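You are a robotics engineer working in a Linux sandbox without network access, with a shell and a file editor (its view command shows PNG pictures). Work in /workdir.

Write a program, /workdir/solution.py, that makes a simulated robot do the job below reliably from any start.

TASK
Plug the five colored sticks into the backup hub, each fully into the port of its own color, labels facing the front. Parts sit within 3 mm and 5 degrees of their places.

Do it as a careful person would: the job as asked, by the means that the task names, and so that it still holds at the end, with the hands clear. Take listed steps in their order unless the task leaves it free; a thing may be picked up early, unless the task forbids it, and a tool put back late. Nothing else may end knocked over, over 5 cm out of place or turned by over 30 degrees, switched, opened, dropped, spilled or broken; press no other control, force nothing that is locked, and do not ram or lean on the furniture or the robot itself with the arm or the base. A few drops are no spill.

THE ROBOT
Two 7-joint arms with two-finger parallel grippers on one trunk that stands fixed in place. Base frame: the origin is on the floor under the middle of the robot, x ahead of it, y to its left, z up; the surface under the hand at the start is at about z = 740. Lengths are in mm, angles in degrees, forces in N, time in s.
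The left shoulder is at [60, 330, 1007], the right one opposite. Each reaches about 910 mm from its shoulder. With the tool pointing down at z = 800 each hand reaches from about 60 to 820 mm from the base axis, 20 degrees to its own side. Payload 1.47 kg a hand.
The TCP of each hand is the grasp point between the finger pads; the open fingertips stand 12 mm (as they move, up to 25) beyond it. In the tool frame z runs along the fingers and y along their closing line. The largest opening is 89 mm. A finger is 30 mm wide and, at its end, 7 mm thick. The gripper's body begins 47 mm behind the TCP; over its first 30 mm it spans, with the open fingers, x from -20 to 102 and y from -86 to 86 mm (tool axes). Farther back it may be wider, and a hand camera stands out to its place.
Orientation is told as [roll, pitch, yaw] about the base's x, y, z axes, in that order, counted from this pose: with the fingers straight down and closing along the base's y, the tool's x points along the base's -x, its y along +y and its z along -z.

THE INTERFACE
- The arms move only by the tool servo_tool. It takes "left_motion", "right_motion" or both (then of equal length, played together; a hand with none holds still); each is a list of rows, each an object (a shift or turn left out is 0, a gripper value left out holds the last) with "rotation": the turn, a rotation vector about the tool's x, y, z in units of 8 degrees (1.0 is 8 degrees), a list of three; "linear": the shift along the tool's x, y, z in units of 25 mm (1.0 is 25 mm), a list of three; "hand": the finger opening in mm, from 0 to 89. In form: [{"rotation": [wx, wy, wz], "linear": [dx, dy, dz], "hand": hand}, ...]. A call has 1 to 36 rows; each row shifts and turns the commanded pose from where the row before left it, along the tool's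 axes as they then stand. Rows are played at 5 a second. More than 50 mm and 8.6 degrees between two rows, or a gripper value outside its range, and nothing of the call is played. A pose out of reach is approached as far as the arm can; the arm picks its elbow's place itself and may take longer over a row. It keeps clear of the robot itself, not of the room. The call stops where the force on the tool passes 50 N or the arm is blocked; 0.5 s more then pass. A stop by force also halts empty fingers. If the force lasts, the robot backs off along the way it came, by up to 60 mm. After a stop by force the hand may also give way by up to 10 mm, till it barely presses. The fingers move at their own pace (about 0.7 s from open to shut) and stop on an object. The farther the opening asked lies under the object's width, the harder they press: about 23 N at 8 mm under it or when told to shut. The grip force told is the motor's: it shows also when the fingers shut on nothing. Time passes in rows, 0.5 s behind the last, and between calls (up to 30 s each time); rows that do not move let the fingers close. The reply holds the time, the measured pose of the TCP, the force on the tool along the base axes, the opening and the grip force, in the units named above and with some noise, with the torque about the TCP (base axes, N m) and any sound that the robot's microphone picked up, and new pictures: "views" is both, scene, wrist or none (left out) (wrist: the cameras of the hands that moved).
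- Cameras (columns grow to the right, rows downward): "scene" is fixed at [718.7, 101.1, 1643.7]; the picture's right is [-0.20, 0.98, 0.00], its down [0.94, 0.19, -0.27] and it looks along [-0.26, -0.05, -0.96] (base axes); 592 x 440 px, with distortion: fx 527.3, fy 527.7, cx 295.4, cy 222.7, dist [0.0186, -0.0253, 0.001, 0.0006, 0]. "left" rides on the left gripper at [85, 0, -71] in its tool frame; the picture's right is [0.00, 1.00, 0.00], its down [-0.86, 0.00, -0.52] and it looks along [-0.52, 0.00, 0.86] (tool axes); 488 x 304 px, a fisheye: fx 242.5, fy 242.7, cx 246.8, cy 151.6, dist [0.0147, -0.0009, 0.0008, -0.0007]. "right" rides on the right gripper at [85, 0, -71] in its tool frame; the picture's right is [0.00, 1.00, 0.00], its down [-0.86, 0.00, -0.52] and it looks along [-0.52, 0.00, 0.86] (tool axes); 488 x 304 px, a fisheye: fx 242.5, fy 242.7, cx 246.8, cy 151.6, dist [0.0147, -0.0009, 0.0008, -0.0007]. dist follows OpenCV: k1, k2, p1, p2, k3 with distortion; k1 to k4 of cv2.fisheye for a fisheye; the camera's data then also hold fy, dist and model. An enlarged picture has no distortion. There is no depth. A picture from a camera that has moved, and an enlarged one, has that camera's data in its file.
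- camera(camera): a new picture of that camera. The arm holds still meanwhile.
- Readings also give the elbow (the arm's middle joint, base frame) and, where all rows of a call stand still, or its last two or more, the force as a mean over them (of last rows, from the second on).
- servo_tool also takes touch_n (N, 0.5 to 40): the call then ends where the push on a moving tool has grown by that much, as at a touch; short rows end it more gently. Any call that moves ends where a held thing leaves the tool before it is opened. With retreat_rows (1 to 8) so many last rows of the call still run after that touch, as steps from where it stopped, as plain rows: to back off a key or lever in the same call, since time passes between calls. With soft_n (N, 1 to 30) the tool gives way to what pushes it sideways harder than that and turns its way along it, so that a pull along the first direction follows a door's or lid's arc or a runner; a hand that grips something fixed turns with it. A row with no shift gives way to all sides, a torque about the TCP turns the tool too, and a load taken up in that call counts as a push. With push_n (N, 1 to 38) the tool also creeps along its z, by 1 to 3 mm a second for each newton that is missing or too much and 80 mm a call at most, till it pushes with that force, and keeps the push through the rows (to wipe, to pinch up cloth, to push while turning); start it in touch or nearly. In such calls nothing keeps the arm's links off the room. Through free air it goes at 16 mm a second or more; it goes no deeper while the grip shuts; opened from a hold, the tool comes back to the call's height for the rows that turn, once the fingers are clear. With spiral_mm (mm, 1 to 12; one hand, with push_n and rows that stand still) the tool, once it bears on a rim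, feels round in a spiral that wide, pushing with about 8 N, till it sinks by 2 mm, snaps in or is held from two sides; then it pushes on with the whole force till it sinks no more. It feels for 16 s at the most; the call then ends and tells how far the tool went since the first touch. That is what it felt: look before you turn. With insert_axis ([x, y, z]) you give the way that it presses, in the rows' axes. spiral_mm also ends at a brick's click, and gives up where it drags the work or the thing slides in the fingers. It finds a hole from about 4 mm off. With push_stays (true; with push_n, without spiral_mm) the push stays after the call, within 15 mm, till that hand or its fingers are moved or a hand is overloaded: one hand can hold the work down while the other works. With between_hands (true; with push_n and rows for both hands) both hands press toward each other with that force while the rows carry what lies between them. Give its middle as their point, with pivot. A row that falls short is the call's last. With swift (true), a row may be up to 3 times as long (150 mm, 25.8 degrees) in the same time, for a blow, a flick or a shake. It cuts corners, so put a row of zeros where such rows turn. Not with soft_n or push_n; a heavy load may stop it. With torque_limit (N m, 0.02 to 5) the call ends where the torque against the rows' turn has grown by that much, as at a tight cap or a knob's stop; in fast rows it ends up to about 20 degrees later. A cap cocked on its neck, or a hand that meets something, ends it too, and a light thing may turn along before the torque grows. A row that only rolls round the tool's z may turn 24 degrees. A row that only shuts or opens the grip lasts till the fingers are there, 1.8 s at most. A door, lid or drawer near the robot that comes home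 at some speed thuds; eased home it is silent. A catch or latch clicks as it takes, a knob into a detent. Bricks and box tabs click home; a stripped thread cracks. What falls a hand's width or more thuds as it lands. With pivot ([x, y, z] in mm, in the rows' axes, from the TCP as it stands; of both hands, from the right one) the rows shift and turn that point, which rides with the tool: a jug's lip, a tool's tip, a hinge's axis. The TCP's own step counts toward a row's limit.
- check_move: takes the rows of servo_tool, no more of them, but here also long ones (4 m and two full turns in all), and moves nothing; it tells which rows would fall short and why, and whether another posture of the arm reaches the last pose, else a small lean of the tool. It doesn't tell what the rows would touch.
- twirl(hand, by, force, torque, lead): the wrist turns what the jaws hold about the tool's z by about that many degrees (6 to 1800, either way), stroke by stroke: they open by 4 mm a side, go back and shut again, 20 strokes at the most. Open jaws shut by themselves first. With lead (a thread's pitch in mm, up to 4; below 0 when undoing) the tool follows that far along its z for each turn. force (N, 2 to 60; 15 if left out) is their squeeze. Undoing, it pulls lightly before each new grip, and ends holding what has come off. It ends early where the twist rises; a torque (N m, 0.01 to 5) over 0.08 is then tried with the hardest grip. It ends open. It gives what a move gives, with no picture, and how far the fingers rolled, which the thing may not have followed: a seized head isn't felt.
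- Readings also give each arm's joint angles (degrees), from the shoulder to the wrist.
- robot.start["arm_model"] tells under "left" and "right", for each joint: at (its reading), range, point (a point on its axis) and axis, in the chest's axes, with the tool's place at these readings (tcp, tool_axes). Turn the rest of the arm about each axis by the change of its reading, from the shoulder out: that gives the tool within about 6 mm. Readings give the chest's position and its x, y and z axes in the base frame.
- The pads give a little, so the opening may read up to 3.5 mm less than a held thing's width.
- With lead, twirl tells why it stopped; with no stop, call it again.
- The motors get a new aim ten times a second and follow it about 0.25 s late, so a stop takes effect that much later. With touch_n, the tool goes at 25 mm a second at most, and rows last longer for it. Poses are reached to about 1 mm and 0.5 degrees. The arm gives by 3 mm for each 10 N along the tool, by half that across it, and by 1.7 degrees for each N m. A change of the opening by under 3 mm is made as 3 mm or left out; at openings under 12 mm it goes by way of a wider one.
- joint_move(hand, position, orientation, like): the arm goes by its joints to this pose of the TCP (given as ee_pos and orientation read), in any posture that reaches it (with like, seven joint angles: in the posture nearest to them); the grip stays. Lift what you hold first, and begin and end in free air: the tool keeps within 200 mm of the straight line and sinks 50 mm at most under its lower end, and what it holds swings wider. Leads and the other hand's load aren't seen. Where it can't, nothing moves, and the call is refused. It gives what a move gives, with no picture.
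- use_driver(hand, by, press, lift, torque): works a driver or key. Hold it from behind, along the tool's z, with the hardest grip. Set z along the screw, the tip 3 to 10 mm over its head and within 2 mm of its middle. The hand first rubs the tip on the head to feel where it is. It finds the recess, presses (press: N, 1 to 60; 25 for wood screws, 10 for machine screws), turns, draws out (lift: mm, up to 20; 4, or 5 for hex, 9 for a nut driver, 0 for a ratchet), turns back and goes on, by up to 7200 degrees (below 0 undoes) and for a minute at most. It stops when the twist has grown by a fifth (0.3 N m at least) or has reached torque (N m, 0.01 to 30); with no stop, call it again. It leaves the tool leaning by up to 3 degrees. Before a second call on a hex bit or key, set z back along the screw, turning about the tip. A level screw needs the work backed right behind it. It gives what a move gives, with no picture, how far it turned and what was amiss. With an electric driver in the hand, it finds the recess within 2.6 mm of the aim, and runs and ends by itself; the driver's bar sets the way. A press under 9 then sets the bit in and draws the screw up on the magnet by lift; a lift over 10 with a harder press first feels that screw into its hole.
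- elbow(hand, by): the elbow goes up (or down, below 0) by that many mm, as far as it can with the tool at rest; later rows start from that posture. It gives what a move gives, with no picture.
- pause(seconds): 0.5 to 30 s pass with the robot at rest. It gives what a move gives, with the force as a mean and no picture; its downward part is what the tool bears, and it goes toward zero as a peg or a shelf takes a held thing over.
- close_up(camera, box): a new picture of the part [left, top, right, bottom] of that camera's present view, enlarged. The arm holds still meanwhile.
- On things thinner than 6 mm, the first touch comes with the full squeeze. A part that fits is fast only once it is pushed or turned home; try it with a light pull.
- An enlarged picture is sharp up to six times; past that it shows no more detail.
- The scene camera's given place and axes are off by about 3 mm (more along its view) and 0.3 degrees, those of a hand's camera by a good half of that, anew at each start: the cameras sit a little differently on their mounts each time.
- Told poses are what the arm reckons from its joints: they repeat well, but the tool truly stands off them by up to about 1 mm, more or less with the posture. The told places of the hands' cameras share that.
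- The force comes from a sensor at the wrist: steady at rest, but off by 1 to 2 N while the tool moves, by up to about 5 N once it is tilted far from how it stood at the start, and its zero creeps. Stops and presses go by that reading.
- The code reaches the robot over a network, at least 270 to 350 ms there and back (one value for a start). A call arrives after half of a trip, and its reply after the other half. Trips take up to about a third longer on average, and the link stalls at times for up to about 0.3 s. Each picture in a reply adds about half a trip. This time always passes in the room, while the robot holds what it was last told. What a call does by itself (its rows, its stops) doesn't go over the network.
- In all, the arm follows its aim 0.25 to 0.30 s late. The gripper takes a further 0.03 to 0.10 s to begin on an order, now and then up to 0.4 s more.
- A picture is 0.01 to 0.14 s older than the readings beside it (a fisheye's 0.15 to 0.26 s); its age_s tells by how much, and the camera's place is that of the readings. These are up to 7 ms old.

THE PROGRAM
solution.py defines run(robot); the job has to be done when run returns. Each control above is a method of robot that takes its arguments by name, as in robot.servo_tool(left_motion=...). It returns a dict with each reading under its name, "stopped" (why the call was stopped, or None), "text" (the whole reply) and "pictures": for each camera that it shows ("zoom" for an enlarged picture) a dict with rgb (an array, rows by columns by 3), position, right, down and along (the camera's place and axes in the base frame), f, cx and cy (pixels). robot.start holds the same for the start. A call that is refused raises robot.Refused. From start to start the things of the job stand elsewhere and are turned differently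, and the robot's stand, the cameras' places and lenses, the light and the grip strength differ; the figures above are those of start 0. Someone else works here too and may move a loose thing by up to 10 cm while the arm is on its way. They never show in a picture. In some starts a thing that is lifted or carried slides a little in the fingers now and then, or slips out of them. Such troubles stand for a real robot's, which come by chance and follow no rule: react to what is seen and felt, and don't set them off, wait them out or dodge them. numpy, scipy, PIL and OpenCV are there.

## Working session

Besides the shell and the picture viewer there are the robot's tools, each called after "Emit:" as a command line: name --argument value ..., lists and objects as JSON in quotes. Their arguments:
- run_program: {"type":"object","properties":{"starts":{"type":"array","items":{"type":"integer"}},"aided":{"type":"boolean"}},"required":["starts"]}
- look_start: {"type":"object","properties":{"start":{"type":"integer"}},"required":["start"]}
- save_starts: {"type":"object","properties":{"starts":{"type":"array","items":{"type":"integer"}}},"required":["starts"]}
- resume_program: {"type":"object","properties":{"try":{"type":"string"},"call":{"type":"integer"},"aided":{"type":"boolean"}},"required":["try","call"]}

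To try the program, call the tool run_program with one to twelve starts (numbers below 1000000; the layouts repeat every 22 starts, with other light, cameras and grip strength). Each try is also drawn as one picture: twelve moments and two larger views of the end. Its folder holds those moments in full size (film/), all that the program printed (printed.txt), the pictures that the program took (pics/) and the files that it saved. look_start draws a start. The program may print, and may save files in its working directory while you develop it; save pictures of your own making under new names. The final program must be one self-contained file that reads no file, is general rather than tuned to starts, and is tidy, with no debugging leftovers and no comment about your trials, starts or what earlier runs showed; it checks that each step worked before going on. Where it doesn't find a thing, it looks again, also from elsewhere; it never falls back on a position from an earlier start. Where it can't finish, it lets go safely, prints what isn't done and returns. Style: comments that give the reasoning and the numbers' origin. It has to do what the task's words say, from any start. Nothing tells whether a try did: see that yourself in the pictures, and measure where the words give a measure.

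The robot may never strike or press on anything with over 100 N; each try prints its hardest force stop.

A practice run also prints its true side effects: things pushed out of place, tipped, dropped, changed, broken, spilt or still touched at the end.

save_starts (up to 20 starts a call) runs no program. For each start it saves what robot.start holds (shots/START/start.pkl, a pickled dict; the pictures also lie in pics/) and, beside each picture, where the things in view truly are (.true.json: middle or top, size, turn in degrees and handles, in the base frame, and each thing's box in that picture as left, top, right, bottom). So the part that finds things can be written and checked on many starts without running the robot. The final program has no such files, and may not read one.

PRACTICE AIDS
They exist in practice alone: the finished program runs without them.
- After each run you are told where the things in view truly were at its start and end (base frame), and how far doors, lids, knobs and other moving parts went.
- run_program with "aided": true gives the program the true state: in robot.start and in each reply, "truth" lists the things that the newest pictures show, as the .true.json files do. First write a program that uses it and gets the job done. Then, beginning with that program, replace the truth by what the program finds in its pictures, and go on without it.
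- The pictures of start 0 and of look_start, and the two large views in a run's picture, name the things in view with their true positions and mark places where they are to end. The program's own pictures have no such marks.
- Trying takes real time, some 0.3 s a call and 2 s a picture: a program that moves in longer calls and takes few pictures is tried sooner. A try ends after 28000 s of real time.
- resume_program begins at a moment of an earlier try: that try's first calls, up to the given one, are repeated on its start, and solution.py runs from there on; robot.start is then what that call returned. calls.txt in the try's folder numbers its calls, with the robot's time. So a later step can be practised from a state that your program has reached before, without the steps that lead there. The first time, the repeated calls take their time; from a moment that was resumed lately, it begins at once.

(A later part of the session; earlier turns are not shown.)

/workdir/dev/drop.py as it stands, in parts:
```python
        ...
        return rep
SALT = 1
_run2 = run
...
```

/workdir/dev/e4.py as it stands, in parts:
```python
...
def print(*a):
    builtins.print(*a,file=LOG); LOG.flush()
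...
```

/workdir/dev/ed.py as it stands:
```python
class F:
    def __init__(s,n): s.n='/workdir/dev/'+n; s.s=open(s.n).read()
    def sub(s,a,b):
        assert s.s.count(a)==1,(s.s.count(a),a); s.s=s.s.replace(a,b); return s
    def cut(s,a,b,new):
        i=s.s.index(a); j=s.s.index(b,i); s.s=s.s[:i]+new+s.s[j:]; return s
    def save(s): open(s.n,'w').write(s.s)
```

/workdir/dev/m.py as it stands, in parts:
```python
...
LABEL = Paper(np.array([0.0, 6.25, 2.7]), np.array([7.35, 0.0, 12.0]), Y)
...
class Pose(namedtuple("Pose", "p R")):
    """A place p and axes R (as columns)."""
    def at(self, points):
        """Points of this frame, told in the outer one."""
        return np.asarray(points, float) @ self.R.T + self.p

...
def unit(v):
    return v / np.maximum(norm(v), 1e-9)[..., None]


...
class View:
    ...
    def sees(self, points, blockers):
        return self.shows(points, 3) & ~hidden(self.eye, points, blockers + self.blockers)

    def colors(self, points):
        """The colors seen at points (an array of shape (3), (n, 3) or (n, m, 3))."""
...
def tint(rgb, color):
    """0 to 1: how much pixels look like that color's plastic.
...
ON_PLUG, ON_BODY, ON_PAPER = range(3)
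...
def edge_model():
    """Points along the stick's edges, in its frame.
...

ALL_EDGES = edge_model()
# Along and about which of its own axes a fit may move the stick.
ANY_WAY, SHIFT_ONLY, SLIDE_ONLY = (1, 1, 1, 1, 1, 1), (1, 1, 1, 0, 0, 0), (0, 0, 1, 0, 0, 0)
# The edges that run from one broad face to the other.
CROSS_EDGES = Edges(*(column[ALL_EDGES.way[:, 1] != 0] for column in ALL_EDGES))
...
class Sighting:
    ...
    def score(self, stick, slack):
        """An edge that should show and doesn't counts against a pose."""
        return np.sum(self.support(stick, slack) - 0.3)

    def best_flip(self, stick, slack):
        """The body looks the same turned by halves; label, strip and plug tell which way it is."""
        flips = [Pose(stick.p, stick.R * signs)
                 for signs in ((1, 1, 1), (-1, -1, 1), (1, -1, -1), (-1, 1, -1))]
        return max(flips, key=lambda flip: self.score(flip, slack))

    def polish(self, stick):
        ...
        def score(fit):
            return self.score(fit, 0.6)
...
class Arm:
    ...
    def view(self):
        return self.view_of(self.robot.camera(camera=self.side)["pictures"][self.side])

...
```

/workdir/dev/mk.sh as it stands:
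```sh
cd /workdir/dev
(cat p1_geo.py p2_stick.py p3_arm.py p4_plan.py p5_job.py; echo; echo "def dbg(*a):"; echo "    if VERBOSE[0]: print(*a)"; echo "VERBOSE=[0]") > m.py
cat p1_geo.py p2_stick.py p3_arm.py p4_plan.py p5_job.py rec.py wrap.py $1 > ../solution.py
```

```bash
cd /workdir/dev; sed -n 330,640p p5_job.py; cat rec.py wrap.py
```

```text
        """Measure the stick from two poses just short of a grip, to either side of it.

        The arm stands much as it will for the grip, so its own errors drop out.
        """
        obstacles, stick, views = self.around(arm, color), self.table.sticks[color], []
        for back in (70.0, 100.0):
            poses = [backed(tcp, back).shifted(tcp.R[:, 1] * by) for by in range(-66, 67, 22)]
            poses = [pose for pose in poses
                     if arm.reaches(pose) and clearance(arm.boxes(pose), obstacles) > 10.0]
            if len(poses) >= 3:
                break
        require(len(poses) >= 2, "there is no room to look at it")
        for pose in sorted((poses[0], poses[-1]), key=lambda pose: norm(pose.p - arm.tcp.p)):
            arm.travel(pose, obstacles + stick_boxes(stick))
            views.append(arm.close_up(stick.p, 45.0))
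        sighting = Sighting(views, color, obstacles)
        fit = sighting.refine(stick)
        dbg('  inspect', arm.side, color, fit.at([0, 0, -6]), 'd', fit.p - stick.p, turn_between(stick.R, fit.R), 'truth', self.robot.true(color))  #D
        if not sighting.certain(fit):
            fit = sighting.recognize([stick.p], [TABLE] + self.table.blocks())
            require(sighting.certain(fit), "it is not where it was")
        self.table.set_stick(color, fit)

    def look_over(self):
        """Check that what was plugged in still sits home."""
        table = self.table
        self.locate_blocks(self.scene())
        views = []
        for y in (-55.0, 55.0):
            place = table.hub.at([PORTS[0, 0], y, 20.0])
            views.append(self.look_round(self.nearest_arm(place), place, 80.0))
        for color in filter(table.seated, COLORS):
            near = views[int(PORTS[table.ports[color], 1] > 0)]
            sighting = Sighting(near, color, table.obstacles(color))
            table.set_stick(color, sighting.refine(table.home(color)))
            dbg('  over', color, table.home(color).local(table.sticks[color].p))  #D
            if not (sighting.certain(table.sticks[color]) and table.seated(color)):
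                table.lost.add(color)

    # ---- handling a stick

    def grip(self, arm, color, grip):
        """Go in along the fingers and shut them on the stick."""
        tcp = self.table.sticks[color] * grip.tcp
        start = backed(tcp, APPROACH)
        arm.set_opening(grip.opening)
        arm.travel(start, self.around(arm))
        trim = arm.home_in(start)
        require(arm.move(tcp.shifted(trim), step=5.0, touch_n=8.0), "the fingers met something")
        arm.set_opening(0.0)
        dbg('  grip', arm.side, 'err', tcp.local(arm.tcp.p), 'trim', trim, 'opening', arm.opening, round(grip.width, 1), arm.force)  #D
        require(-3.5 < arm.opening - grip.width < 2.5, "the fingers did not shut on it")
        # The pads bring the stick to their middle and square it; along them it stays as it was.
        off = tcp.inverse() * arm.tcp
        along_pads = Pose(off.p * [1, 0, 1], turn(Y * turn_between(np.eye(3), off.R)))
        arm.held, arm.snapped = (grip.tcp * along_pads).inverse(), False
        self.table.lost.add(color)

    def lift(self, arm):
        # Over the depth of a slot it goes gently, in case the stick is caught.
        free = arm.move(arm.aim.shifted(Z * 14.0), step=5.0, touch_n=15.0)
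        arm.check_load()
        require(free, "it is caught")
        arm.move(arm.aim.shifted(Z * 26.0), step=15.0)
        arm.check_load()

    def release(self, arm):
        arm.set_opening(min(max(arm.opening, THICK) + 10.0, WIDE))
        arm.held = None
        arm.move(backed(arm.aim, APPROACH), step=15.0)

    def lay_down(self, arm, color):
        """Put what the hand holds on the bare table. It may roll over there, so it stays lost."""
        # The fingertips stop just over the table, if the stick (57 long) hasn't touched before.
        place = self.table.free_place(color)
        lowest = Pose(place + Z * (fingertips(arm.opening) + 1.5), tool_axes(0.0))
        arm.travel(lowest.shifted(Z * 75.0), self.around(arm))
        arm.move(lowest, step=4.0, touch_n=4.0)
        self.table.sticks[color] = arm.tcp * arm.held
        self.release(arm)

    def pass_on(self, giver, color, grip):
        """Hand the stick over. Returns the arm that now holds it by its top."""
        table, taker = self.table, self.other(giver)
        meeting = meeting_pose(giver, grip, table.meeting_place(color))
        giver.travel(meeting * giver.held.inverse(), self.around(giver))
        table.set_stick(color, giver.tcp * giver.held)

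        def top_grip():
            top = plan_taking_over(taker, table.sticks[color], table.home(color),
                                   gripper_boxes(giver.tcp, giver.opening), table.obstacles(color))
            require(top is not None, "the other hand can't get at it")
            return top
        self.inspect(taker, color, table.sticks[color] * top_grip().tcp)
        dbg('  taking', top_grip().tcp.p, top_grip().tcp.R[:, 2])  #D
        self.grip(taker, color, top_grip())
        self.release(giver)
        return self.use(taker)

    def check_fingers(self, arm, color):
        """Measure the stick's place between the pads, where it may have slid."""
        arm.check_load()
        expected = arm.tcp * arm.held
        view = arm.close_up(expected.at(-Z * 4.0), 34.0)
        slide = slide_in_fingers(View(view.picture, view.pose), color, expected)
        # The picture tells a slide to about a millimetre. Where it tells none, the touch will.
        if slide is not None and abs(slide) > 1.5:
            arm.held *= Pose(-Z * slide, np.eye(3))

    def over_port(self, arm, color, height):
        """The tool's pose with the plug's tip that high over its port."""
        return self.table.home(color).shifted(Z * (HOME_DEPTH + height)) * arm.held.inverse()

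    def sight_port(self, arm, color):
        """Bring the stick near its port and measure the hub anew from there; True if seen."""
        table, obstacles = self.table, self.around(arm)
        port, tag = PORTS[table.ports[color]], TAGS[table.ports[color]]
        blockers, hover = table.standing(), self.over_port(arm, color, CARRY)

        def marks_seen(tcp):
            view = arm.expected_view(tcp)
            return sum(sees_mark(view, table.hub, middle, size, blockers)
                       for middle, size in ((port, PORT_SIZE), (tag, TAG_SIZE)))
        # Straight over the port, the hand or the next stick may hide it: then step back or aside.
        away = -unit(hover.R[:, 0] * [1, 1, 0])
        poses = [hover.shifted(away * back + table.hub.R[:, 0] * front + Z * up)
                 for back, front, up in ((0, 0, 0), (10, 0, 0), (25, 36, 0), (45, 36, 0),
                                         (65, 36, 0), (25, 0, 30), (50, 0, 30), (0, 0, 30))]
        poses = [tcp for tcp in poses
                 if arm.reaches(tcp) and clearance(arm.boxes(tcp), obstacles) > 7.0]
        arm.travel(max(poses, key=marks_seen, default=hover), obstacles)
        view = arm.close_up(table.hub.at((port + tag) / 2), 45.0)
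        blockers += stick_boxes(arm.tcp * arm.held)
        marks = (hub_marks(view, table.hub, 4.0, blockers) or hub_marks(
            view, find_print(view, HUB_PRINT, table.hub, (12, 12), 2.5)[0], 3.0, blockers))
        if not marks:
            return False
        hub = fit_hub(view, table.hub, marks)
        error = np.abs(mark_errors(view.pose, hub, marks)).max()
        # The next port looks just the same: the tag's color tells them apart.
        tints = tints_seen([view], color, tag_points(hub, tag), blockers)
        dbg('  port', color, 'marks', len(marks), 'd', hub.at(port) - table.hub.at(port), 'err %.2f' % error, 'tint %.2f' % (tints.mean() if len(tints) else -1), 'from', arm.tcp.p - hover.p)  #D
        if error > 1.2 or (len(tints) > 30 and tints.mean() < 0.08):
            return False
        table.set_top("hub", hub)
        return True

    def depth(self, arm):
        return HUB_Z - (arm.tcp * arm.held).at(TIP)[2]

    def enter_port(self, arm, color, spiral):
        """Lower the plug into the port's mouth, feeling for it if need be; True if it is in."""
        if not self.sight_port(arm, color):
            self.locate_blocks(self.scene())
            require(self.sight_port(arm, color), "its port can't be made out")
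        self.check_fingers(arm, color)
        start = self.over_port(arm, color, 5.0)
        arm.travel(self.over_port(arm, color, CARRY), self.around(arm))
        e = None  #D
        if arm.move(start, step=5.0, touch_n=TOUCH_N):
            arm.home_in(start)
            e = arm.tcp.p - start.p  #D
            arm.move(arm.aim.shifted(-Z * 12.0), step=1.5, touch_n=TOUCH_N)
        arm.check_load()
        dbg('  touch', 'err', e, (arm.tcp.p - start.p)[:2], 'depth %.1f' % self.depth(arm))  #D
        if self.depth(arm) < IN_MOUTH + 1.0:
            arm.press(FEEL_N)
            dbg('  feel depth %.1f' % self.depth(arm), arm.force)  #D
        if self.depth(arm) < IN_MOUTH:
            # A stick that slid on the way down stops the hand just as early as a miss does.
            self.check_fingers(arm, color)
        if self.depth(arm) < IN_MOUTH:
            arm.press(PUSHES_N[0], spiral_mm=spiral)
            dbg('  SPIRAL depth %.1f' % self.depth(arm), (arm.tcp.p - start.p)[:2], arm.force, arm.snapped)  #D
        arm.check_load()
        self.dbg_start = start  #D
        return arm.snapped or self.depth(arm) >= IN_MOUTH

    def insert(self, arm, color):
        for spiral in (4.0, 6.0, 8.0):
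            if self.enter_port(arm, color, spiral):
                return
            arm.move(arm.aim.shifted(Z * 18.0), step=6.0)
        raise Mishap("its plug did not find the port")

    def straighten(self, arm, color):
        """Set a stick that is part way in its port upright, about its tip: askew, it jams."""
        stick, axes = arm.tcp * arm.held, self.table.home(color).R
        upright = Pose(stick.at(TIP) - axes @ TIP, axes)
        arm.move(upright * stick.inverse() * arm.aim, step=1.5, touch_n=FEEL_N)

    def push_home(self, arm, color):
        """Push the stick home, let go, and see how it stands."""
        for force in PUSHES_N:
            if not arm.snapped:
                arm.press(force)
        dbg('  SEAT', arm.side, color, 'depth %.1f' % self.depth(arm), 'lateral (tool)', ((arm.tcp.p - self.dbg_start.p) * [1, 1, 0] @ arm.tcp.R)[:2], arm.force, arm.snapped)  #D
        if arm.snapped:
            self.table.snapped.add(color)
        self.table.set_stick(color, self.table.home(color))
        tcp = arm.tcp
        self.release(arm)
        self.inspect(arm, color, tcp)

    def advance(self, color):
        """Take the stick one step on from however it is now.

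        One that stands is plugged in by the hand that takes it. One that lies is passed to the
        other hand first. One that lies out of the way of both is put down on the bare table.
        """
        table = self.table
        stick, home, obstacles = table.sticks[color], table.home(color), table.obstacles(color)
        direct = plan_direct(self.arms, stick, home, obstacles)
        meeting = table.meeting_place(color)
        passing = not direct and plan_passing(self.arms, stick, home, meeting, obstacles)
        plan = direct or passing or plan_lifting(self.arms, stick, obstacles)
        require(plan is not None, "no grip gets at it")
        arm, grip = plan
        dbg('plan', color, 'direct' if direct else 'pass' if passing else 'lift', arm.side, 'w %.0f/%.0f' % (grip.width, grip.opening), 'tcp', grip.tcp.p, 'z', grip.tcp.R[:, 2], 'span %.0f' % arm.span(stick * grip.tcp), 't', self.robot.t)  #D
        self.use(arm).set_opening(grip.opening)
        self.inspect(arm, color, stick * grip.tcp)
        seen = table.sticks[color]
        if apart(seen, stick)[1] > 15.0 or not can_take(arm, seen, grip, obstacles, MARGIN / 4):
            dbg('  REPLAN')  #D
            return      # it lies otherwise than it seemed: the next step plans anew
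        in_port = direct and table.in_port(color)
        self.grip(arm, color, grip)
        if in_port:
            self.straighten(arm, color)
            self.push_home(arm, color)
            return
        self.lift(arm)
        if passing:
            arm = self.pass_on(arm, color, grip)
        if direct or passing:
            self.insert(arm, color)
            self.push_home(arm, color)
        else:
            self.lay_down(arm, color)

    def recover(self, color):
        """After a mishap: get empty hands into free air, and lay down what is still held."""
        self.table.lost.add(color)
        for arm in self.arms:
            if arm.held is not None:
                self.table.sticks[color] = arm.tcp * arm.held
            if not arm.holds():
                arm.held = None
                if not arm.parked():
                    self.release(arm)
        for arm in filter(Arm.holds, self.arms):
            self.park(self.other(arm))
            arm.move(arm.aim.shifted(Z * 25.0), step=8.0)
            self.lay_down(self.use(arm), color)

    def attempt(self, what, step, *arguments):
        """Run a step; True if it passed all its checks."""
        try:
            step(*arguments)
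            return True
        except (Mishap, self.robot.Refused) as trouble:
            print(f"{what}: {trouble}")
            dbg('MISHAP', what, trouble, 't', self.robot.t)  #D
            return False

    def plug(self, color):
        what = f"The {color} stick"
        for _ in range(STEPS_PER_ROUND):
            if color in self.table.lost and not self.attempt(what, self.search, color):
                return
            if self.table.seated(color):
                return
            if not self.attempt(what, self.advance, color):
                # The stick may slip out once more while it is laid down.
                if not self.attempt(what, self.recover, color):
                    self.attempt(what, self.recover, color)

    def undone(self):
        return [color for color in COLORS if not (self.table.ports and self.table.seated(color))]

    def do(self):
        for _ in range(ROUNDS):
            if self.table.ports or self.attempt("Looking at the table", self.survey):
                for color in sorted(self.undone(), key=self.table.ports.get):
                    self.plug(color)
                self.attempt("The last look", self.look_over)
            if not self.undone():
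                break
        for arm in self.arms:
            if arm.held is not None:
                self.attempt("Letting go", self.release, arm)
            self.attempt("Drawing back", self.park, arm)


def run(robot):
    robot = Rec(robot)  #D
    job = Job(robot)
    job.do()
    dbg('END', job.undone(), robot.t)  #D
    if job.undone():
        print("Not done: these sticks were not seen home in their ports:", ", ".join(job.undone()))
    else:
        print("All five sticks sit home in their ports, with their labels to the front.")


import pickle as _pk, builtins as _bi
_LOG = open('log.txt', 'w')
def dbg(*a):
    _bi.print(*a, file=_LOG); _LOG.flush()
np.set_printoptions(precision=2, suppress=True, linewidth=200)
class Rec:
    def __init__(s, r):
        s._r = r; s.start = r.start; s.Refused = r.Refused; s.f = open('rec.pkl', 'wb'); s.n = 0
        s.truth = {t['name']: t for t in r.start.get('truth', [])}; s.tag = ''; s.t = 0
        _pk.dump(('start', {}, r.start, ''), s.f)
    def true(s, c):
        t = s.truth.get(dict(red='first quarter stick',yellow='second quarter stick',green='third quarter stick',blue='fourth quarter stick',purple='tax key stick')[c])
        return t and (t['centre'], t['yaw'], t['tilt'])
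    def __getattr__(s, name):
        fn = getattr(s._r, name)
        def call(**k):
            try: rep = fn(**k)
            except s._r.Refused as e:
                _pk.dump((name, k, 'REFUSED ' + str(e), s.tag), s.f); dbg('REFUSED', name, str(e)[:200]); raise
            s.n += 1; s.t = rep.get('t', s.t)
            s.truth.update({t['name']: t for t in rep.get('truth', [])})
            _pk.dump((name, k, rep, s.tag), s.f); s.f.flush()
            return rep
        return call
_run = run
def run(robot):
    try: _run(robot)
    except Exception:
        import traceback; dbg(traceback.format_exc()); print('EXC')
```

```bash
cd /workdir/dev; python3 - <<'E'
from ed import F
f=F('p2_stick.py')
f.sub('''    def best_flip(self, stick, slack):
        """The body looks the same turned by halves; label, strip and plug tell which way it is."""
        flips = [Pose(stick.p, stick.R * signs)
                 for signs in ((1, 1, 1), (-1, -1, 1), (1, -1, -1), (-1, 1, -1))]
        return max(flips, key=lambda flip: self.score(flip, slack))
''','''    def bare_label(self, stick):
        """How much plastic shows where the label should be, 0 to 1 for each picture."""
        points, face = stick.at(LABEL_AREA), stick.R @ LABEL.face
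        return sum(np.mean(tint(view.colors(points), self.color)
                           * view.sees(points + face, self.blockers)
                           * (unit(view.eye - points) @ face > 0.3)) for view in self.views)

    def best_flip(self, stick, slack):
        """The body looks the same turned by halves; label, strip and plug tell which way it is."""
        flips = [Pose(stick.p, stick.R * signs)
                 for signs in ((1, 1, 1), (-1, -1, 1), (1, -1, -1), (-1, 1, -1))]
        # A label's area weighs as much as its rim, which has 20 edge points worth 0.7 at most.
        return max(flips, key=lambda flip: self.score(flip, slack) - 12.0 * self.bare_label(flip))
''')
f.sub('''ALL_EDGES = edge_model()
''','''ALL_EDGES = edge_model()
LABEL_AREA = LABEL.middle + LABEL.half * list(
    product(np.linspace(-0.7, 0.7, 5), [0.0], np.linspace(-0.85, 0.85, 9)))
''')
f.save()
E
sh mk.sh; python3 -c "
from m import *
print((ALL_EDGES.kind==ON_PAPER).sum(), ((ALL_EDGES.kind==ON_PAPER)&(ALL_EDGES.first_face[:,1]==1)).sum())"; cat t33.py; ls /tmp/rp | head -50
```

```text
32 20
import pickle,glob,numpy as np,sys
from m import *
from multiprocessing import Pool
np.set_printoptions(precision=1,suppress=True,linewidth=200)
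B=lambda bs:[Box(Pose(p,R),h) for p,R,h in bs]
def one(f):
    rows=[]
    for c in pickle.load(open(f,'rb')):
        s=Sighting([View(p,Pose(*q),B(b)) for p,q,b in c['views']],c['color'],B(c['blockers'])); st=Pose(*c['stick']); old=Pose(*c['fit']); t=c['truth']
        if norm(old.at([0,0,-6])-t['centre'])>8 or c['who']=='look_over': continue
        if t['tilt']==0 and abs(t['centre'][2]-794)<1.5: continue
        fit=s.refine(st); e=fit.at([0,0,-6])-t['centre']; tilt=angle_between(fit.R[:,2],Z)
        yaw=wrap(heading(fit.R[:,0])-t['yaw']) if t['tilt']==0 else 0
        bad=norm(e)>2.2 or abs(tilt-t['tilt'])>2.5 or abs(yaw)>2.5 or not s.certain(fit) or apart(old,fit)[1]>10
        if bad: print(c['run'],c['t'],c['who'],c['color'],t['centre'],e,'tilt %.1f/%d yaw %.1f'%(tilt,t['tilt'],yaw),'vs old %.1f'%apart(old,fit)[1],s.certain(fit),flush=True)
        rows.append(bad)
    return rows
if __name__=='__main__':
    with Pool(2) as p: rows=sum(p.map(one,sorted(glob.glob('/tmp/rp/*/refines.pkl')),1),[])
    print(len(rows),sum(rows))
014_start0
014_start1
014_start12
014_start8
015_start15
015_start16
015_start17
015_start18
015_start19
015_start20
015_start21
015_start8
016_start10
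016_start2
016_start3
016_start4
016_start5
016_start6
016_start7
016_start9
018_start22
018_start23
018_start24
018_start26
018_start27
018_start28
018_start3
018_start30
018_start31
018_start32
018_start33
018_start7
```

```bash
cd /workdir/dev; python3 - <<'E'
from ed import F
f=F('p2_stick.py')
f.sub("# A label's area weighs as much as its rim, which has 20 edge points worth 0.7 at most.","# The label's area is to weigh about as much as its rim: 20 edge points, 0.7 at most each.")
f.save()
E
sed -i 's/^SALT = 1/SALT = 2/' drop.py; sh mk.sh drop.py; time python3 t33.py
```

```text
015_start16 248.1 inspect blue [584.0, -56.0, 794.0] [-0.5  1.5 -1.6] tilt 0.0/1 yaw 0.0 vs old 0.8 True
016_start5 126.3 recognize red [670.0, 56.0, 750.0] [ 1.  -1.1  1.8] tilt 90.0/90 yaw 0.0 vs old 0.9 True
016_start5 206.2 inspect red [660.0, -23.0, 750.0] [ 1.9 -1.  -1.2] tilt 90.0/90 yaw 0.0 vs old 5.7 True
016_start5 428.5 inspect red [584.0, 12.0, 794.0] [ 3.  -0.3 -0.7] tilt 0.0/1 yaw 0.0 vs old 1.0 True
016_start5 436.4 inspect yellow [730.0, -26.0, 781.0] [ 1.8 -1.6  0.2] tilt 0.0/0 yaw -0.0 vs old 0.7 True
016_start5 477.1 inspect yellow [584.0, 56.0, 794.0] [ 3.4 -0.2 -0.7] tilt 0.0/1 yaw 0.0 vs old 0.8 True
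016_start7 392.3 inspect red [753.0, -53.0, 770.0] [ 0.4  0.2 -0.7] tilt 90.0/90 yaw 0.0 vs old 179.6 True
016_start7 401.3 inspect red [753.0, -53.0, 770.0] [0.4 0.3 0.5] tilt 90.0/90 yaw 0.0 vs old 178.4 True
018_start22 294.6 recognize green [702.0, 154.0, 792.0] [0.3 0.2 0.7] tilt 0.0/0 yaw -3.1 vs old 0.4 True
018_start26 768.4 recognize blue [583.0, 93.0, 796.0] [ 0.2 -1.3 -0.3] tilt 0.0/3 yaw 0.0 vs old 3.0 True
018_start31 218.1 inspect yellow [390.0, -4.0, 822.0] [-0.6 -2.   1.8] tilt 52.7/52 yaw 0.0 vs old 0.0 True
018_start7 392.8 inspect green [737.0, 9.0, 770.0] [-0.2 -0.7  0.1] tilt 90.0/90 yaw 0.0 vs old 176.9 True
018_start7 431.3 inspect green [737.0, 9.0, 770.0] [ 0.1 -1.1  0.1] tilt 90.0/90 yaw 0.0 vs old 168.4 True
018_start7 490.5 recognize green [737.0, 9.0, 770.0] [-0.  -0.5 -0. ] tilt 90.0/90 yaw 0.0 vs old 37.1 True
018_start7 518.1 inspect green [737.0, 9.0, 770.0] [-0.2 -0.9 -0.3] tilt 90.0/90 yaw 0.0 vs old 36.6 True
340 15
real	3m2.111s
user	5m38.115s
sys	0m1.968s
```

Emit:
run_program --starts '[3,26,34,35,36,37,38,39]' --aided true

```text
start 3: the program ran to its end; ended at 384 s after 195 calls; force stops 0; side effects: none; picture: runs/019_start3/film.png
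truly, at the start (base frame, mm): first quarter stick middle [737.0, 96.0, 781.0], turned -3.0 degrees; second quarter stick middle [727.0, -72.0, 781.0], turned 177.0 degrees; third quarter stick middle [741.0, 180.0, 781.0], turned 177.0 degrees; fourth quarter stick middle [732.0, 12.0, 781.0], turned -3.0 degrees; tax key stick middle [734.0, 54.0, 781.0], turned 177.0 degrees; backup hub middle [590.0, 50.0, 758.0], turned 90.0 degrees; old white stick middle [730.0, -30.0, 781.0], turned -3.0 degrees; old black stick middle [739.0, 138.0, 781.0], turned -3.0 degrees; stick rack middle [734.0, 54.0, 752.0], turned 87.0 degrees
truly, at the end (base frame, mm): first quarter stick middle [584.0, -38.0, 794.0], turned -90.0 degrees; second quarter stick middle [584.0, 6.0, 794.0], turned -90.0 degrees; third quarter stick middle [584.0, 50.0, 793.0], turned -90.0 degrees; fourth quarter stick middle [584.0, 94.0, 794.0], turned -90.0 degrees; tax key stick middle [584.0, 138.0, 794.0], turned -90.0 degrees; backup hub middle [590.0, 50.0, 758.0], turned 90.0 degrees; old black stick middle [739.0, 138.0, 781.0], turned -3.0 degrees
All five sticks sit home in their ports, with their labels to the front.

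start 26: the program ran to its end; ended at 375 s after 192 calls; force stops 0; side effects: none; picture: runs/019_start26/film.png
truly, at the start (base frame, mm): first quarter stick middle [731.0, 90.0, 781.0], turned -1.0 degrees; second quarter stick middle [728.0, -78.0, 781.0], turned 179.0 degrees; third quarter stick middle [732.0, 174.0, 781.0], turned 179.0 degrees; fourth quarter stick middle [730.0, 6.0, 781.0], turned -1.0 degrees; tax key stick middle [730.0, 48.0, 781.0], turned 179.0 degrees; old black stick middle [732.0, 132.0, 781.0], turned -1.0 degrees; backup hub middle [590.0, 50.0, 758.0], turned 90.0 degrees; stick rack middle [730.0, 48.0, 752.0], turned 89.0 degrees; old white stick middle [729.0, -36.0, 781.0], turned -1.0 degrees
truly, at the end (base frame, mm): first quarter stick middle [584.0, -38.0, 793.0], turned -91.0 degrees; second quarter stick middle [584.0, 6.0, 794.0], turned -89.0 degrees; third quarter stick middle [584.0, 50.0, 794.0], turned -90.0 degrees; fourth quarter stick middle [584.0, 94.0, 793.0], turned -90.0 degrees; tax key stick middle [584.0, 137.0, 794.0], turned -90.0 degrees; backup hub middle [590.0, 50.0, 758.0], turned 90.0 degrees; old black stick middle [732.0, 132.0, 781.0], turned -1.0 degrees
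All five sticks sit home in their ports, with their labels to the front.

start 34: the program ran to its end; ended at 516 s after 255 calls; force stops 0; side effects: none; picture: runs/019_start34/film.png
truly, at the start (base frame, mm): first quarter stick middle [680.0, -8.0, 781.0], turned 0.0 degrees; second quarter stick middle [680.0, -176.0, 781.0], turned 180.0 degrees; third quarter stick middle [680.0, 76.0, 781.0], turned 180.0 degrees; fourth quarter stick middle [680.0, -92.0, 781.0], turned 0.0 degrees; tax key stick middle [680.0, -50.0, 781.0], turned 180.0 degrees; old white stick middle [680.0, -134.0, 781.0], turned 0.0 degrees; backup hub middle [540.0, -50.0, 758.0], turned 90.0 degrees; old black stick middle [680.0, 34.0, 781.0], turned 0.0 degrees; stick rack middle [680.0, -50.0, 752.0], turned 90.0 degrees
truly, at the end (base frame, mm): first quarter stick middle [534.0, -138.0, 794.0], turned -90.0 degrees; second quarter stick middle [534.0, -94.0, 794.0], turned -90.0 degrees; third quarter stick middle [534.0, -50.0, 794.0], turned -90.0 degrees; fourth quarter stick middle [534.0, -6.0, 793.0], turned -90.0 degrees; tax key stick middle [534.0, 38.0, 794.0], turned -90.0 degrees; backup hub middle [540.0, -50.0, 758.0], turned 90.0 degrees; old white stick middle [680.0, -134.0, 781.0], turned 0.0 degrees
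The red stick: it slipped out of the fingers
All five sticks sit home in their ports, with their labels to the front.

start 35: the program ran to its end; ended at 596 s after 299 calls; force stops 0; side effects: none; picture: runs/019_start35/film.png
truly, at the start (base frame, mm): first quarter stick middle [730.0, -58.0, 781.0], turned 0.0 degrees; second quarter stick middle [730.0, -226.0, 781.0], turned 180.0 degrees; third quarter stick middle [730.0, 26.0, 781.0], turned 180.0 degrees; fourth quarter stick middle [730.0, -142.0, 781.0], turned 0.0 degrees; tax key stick middle [730.0, -100.0, 781.0], turned 180.0 degrees; backup hub middle [590.0, -100.0, 758.0], turned 90.0 degrees; old black stick middle [730.0, -16.0, 781.0], turned 0.0 degrees
truly, at the end (base frame, mm): first quarter stick middle [584.0, -188.0, 793.0], turned -90.0 degrees; second quarter stick middle [584.0, -144.0, 794.0], turned -90.0 degrees; third quarter stick middle [584.0, -100.0, 794.0], turned -90.0 degrees; fourth quarter stick middle [584.0, -56.0, 794.0], turned -90.0 degrees; tax key stick middle [584.0, -12.0, 793.0], turned -90.0 degrees; backup hub middle [590.0, -100.0, 758.0], turned 90.0 degrees; old white stick middle [730.0, -184.0, 781.0], turned 0.0 degrees
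The yellow stick: it slipped out of the fingers
The yellow stick: it slipped out of the fingers
The green stick: it slipped out of the fingers
All five sticks sit home in their ports, with their labels to the front.

start 36: the program ran to its end; ended at 686 s after 347 calls; force stops 0; side effects: none; picture: runs/019_start36/film.png
truly, at the start (base frame, mm): first quarter stick middle [680.0, 42.0, 781.0], turned 0.0 degrees; second quarter stick middle [680.0, -126.0, 781.0], turned 180.0 degrees; third quarter stick middle [680.0, 126.0, 781.0], turned 180.0 degrees; fourth quarter stick middle [680.0, -42.0, 781.0], turned 0.0 degrees; tax key stick middle [680.0, 0.0, 781.0], turned 180.0 degrees; backup hub middle [540.0, 0.0, 758.0], turned 90.0 degrees; old black stick middle [680.0, 84.0, 781.0], turned 0.0 degrees; stick rack middle [680.0, 0.0, 752.0], turned 90.0 degrees; old white stick middle [680.0, -84.0, 781.0], turned 0.0 degrees
truly, at the end (base frame, mm): first quarter stick middle [534.0, -88.0, 794.0], turned -90.0 degrees; second quarter stick middle [534.0, -44.0, 794.0], turned -90.0 degrees; third quarter stick middle [534.0, 0.0, 794.0], turned -90.0 degrees; fourth quarter stick middle [534.0, 44.0, 794.0], turned -90.0 degrees; tax key stick middle [534.0, 88.0, 793.0], turned -90.0 degrees; old white stick middle [680.0, -84.0, 781.0], turned 0.0 degrees; old black stick middle [680.0, 84.0, 781.0], turned 0.0 degrees; backup hub middle [540.0, 0.0, 758.0], turned 90.0 degrees
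The yellow stick: it slipped out of the fingers
The yellow stick: it slipped out of the fingers
The yellow stick: it slipped out of the fingers
The yellow stick: it slipped out of the fingers
The yellow stick: it slipped out of the fingers
All five sticks sit home in their ports, with their labels to the front.

start 37: the program ran to its end; ended at 578 s after 290 calls; force stops 0; side effects: none; picture: runs/019_start37/film.png
truly, at the start (base frame, mm): first quarter stick middle [730.0, 42.0, 781.0], turned 0.0 degrees; second quarter stick middle [730.0, -126.0, 781.0], turned 180.0 degrees; third quarter stick middle [730.0, 126.0, 781.0], turned 180.0 degrees; fourth quarter stick middle [730.0, -42.0, 781.0], turned 0.0 degrees; tax key stick middle [730.0, 0.0, 781.0], turned 180.0 degrees; backup hub middle [590.0, 0.0, 758.0], turned 90.0 degrees; old white stick middle [730.0, -84.0, 781.0], turned 0.0 degrees; old black stick middle [730.0, 84.0, 781.0], turned 0.0 degrees; stick rack middle [730.0, 0.0, 752.0], turned 90.0 degrees
truly, at the end (base frame, mm): first quarter stick middle [584.0, -88.0, 794.0], turned -91.0 degrees; second quarter stick middle [584.0, -44.0, 794.0], turned -90.0 degrees; third quarter stick middle [584.0, 0.0, 794.0], turned -90.0 degrees; fourth quarter stick middle [584.0, 44.0, 794.0], turned -90.0 degrees; tax key stick middle [584.0, 88.0, 794.0], turned -90.0 degrees; backup hub middle [590.0, 0.0, 758.0], turned 90.0 degrees
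The yellow stick: it slipped out of the fingers
The yellow stick: it slipped out of the fingers
All five sticks sit home in their ports, with their labels to the front.

start 38: the program ran to its end; ended at 810 s after 391 calls; force stops 0; side effects: none; picture: runs/019_start38/film.png
truly, at the start (base frame, mm): first quarter stick middle [730.0, -58.0, 781.0], turned 0.0 degrees; second quarter stick middle [730.0, -226.0, 781.0], turned 180.0 degrees; third quarter stick middle [730.0, 26.0, 781.0], turned 180.0 degrees; fourth quarter stick middle [730.0, -142.0, 781.0], turned 0.0 degrees; tax key stick middle [730.0, -100.0, 781.0], turned 180.0 degrees; backup hub middle [590.0, -100.0, 758.0], turned 90.0 degrees; old black stick middle [730.0, -16.0, 781.0], turned 0.0 degrees
truly, at the end (base frame, mm): first quarter stick middle [584.0, -188.0, 794.0], turned -91.0 degrees; second quarter stick middle [584.0, -144.0, 794.0], turned -90.0 degrees; third quarter stick middle [584.0, -100.0, 794.0], turned -90.0 degrees; fourth quarter stick middle [584.0, -56.0, 793.0], turned -90.0 degrees; tax key stick middle [584.0, -12.0, 793.0], turned -90.0 degrees; backup hub middle [590.0, -100.0, 758.0], turned 90.0 degrees; old white stick middle [730.0, -184.0, 781.0], turned 0.0 degrees
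The red stick: it slipped out of the fingers
The red stick: it is not where it was
The green stick: the right hand did not get to its place
The green stick: it slipped out of the fingers
The green stick: the fingers did not shut on it
All five sticks sit home in their ports, with their labels to the front.

start 39: the program ran to its end; ended at 653 s after 322 calls; force stops 0; side effects: none; picture: runs/019_start39/film.png
truly, at the start (base frame, mm): first quarter stick middle [680.0, 42.0, 781.0], turned 0.0 degrees; second quarter stick middle [680.0, -126.0, 781.0], turned 180.0 degrees; third quarter stick middle [680.0, 126.0, 781.0], turned 180.0 degrees; fourth quarter stick middle [680.0, -42.0, 781.0], turned 0.0 degrees; tax key stick middle [680.0, 0.0, 781.0], turned 180.0 degrees; backup hub middle [540.0, 0.0, 758.0], turned 90.0 degrees; old white stick middle [680.0, -84.0, 781.0], turned 0.0 degrees; old black stick middle [680.0, 84.0, 781.0], turned 0.0 degrees; stick rack middle [680.0, 0.0, 752.0], turned 90.0 degrees
truly, at the end (base frame, mm): first quarter stick middle [534.0, -88.0, 794.0], turned -90.0 degrees; second quarter stick middle [534.0, -45.0, 794.0], turned -90.0 degrees; third quarter stick middle [534.0, 0.0, 794.0], turned -90.0 degrees; fourth quarter stick middle [534.0, 44.0, 794.0], turned -90.0 degrees; tax key stick middle [534.0, 88.0, 794.0], turned -90.0 degrees; old white stick middle [680.0, -84.0, 781.0], turned 0.0 degrees; old black stick middle [680.0, 84.0, 781.0], turned 0.0 degrees; backup hub middle [540.0, 0.0, 758.0], turned 90.0 degrees
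The yellow stick: it slipped out of the fingers
The yellow stick: it slipped out of the fingers
The yellow stick: it slipped out of the fingers
All five sticks sit home in their ports, with their labels to the front.
```

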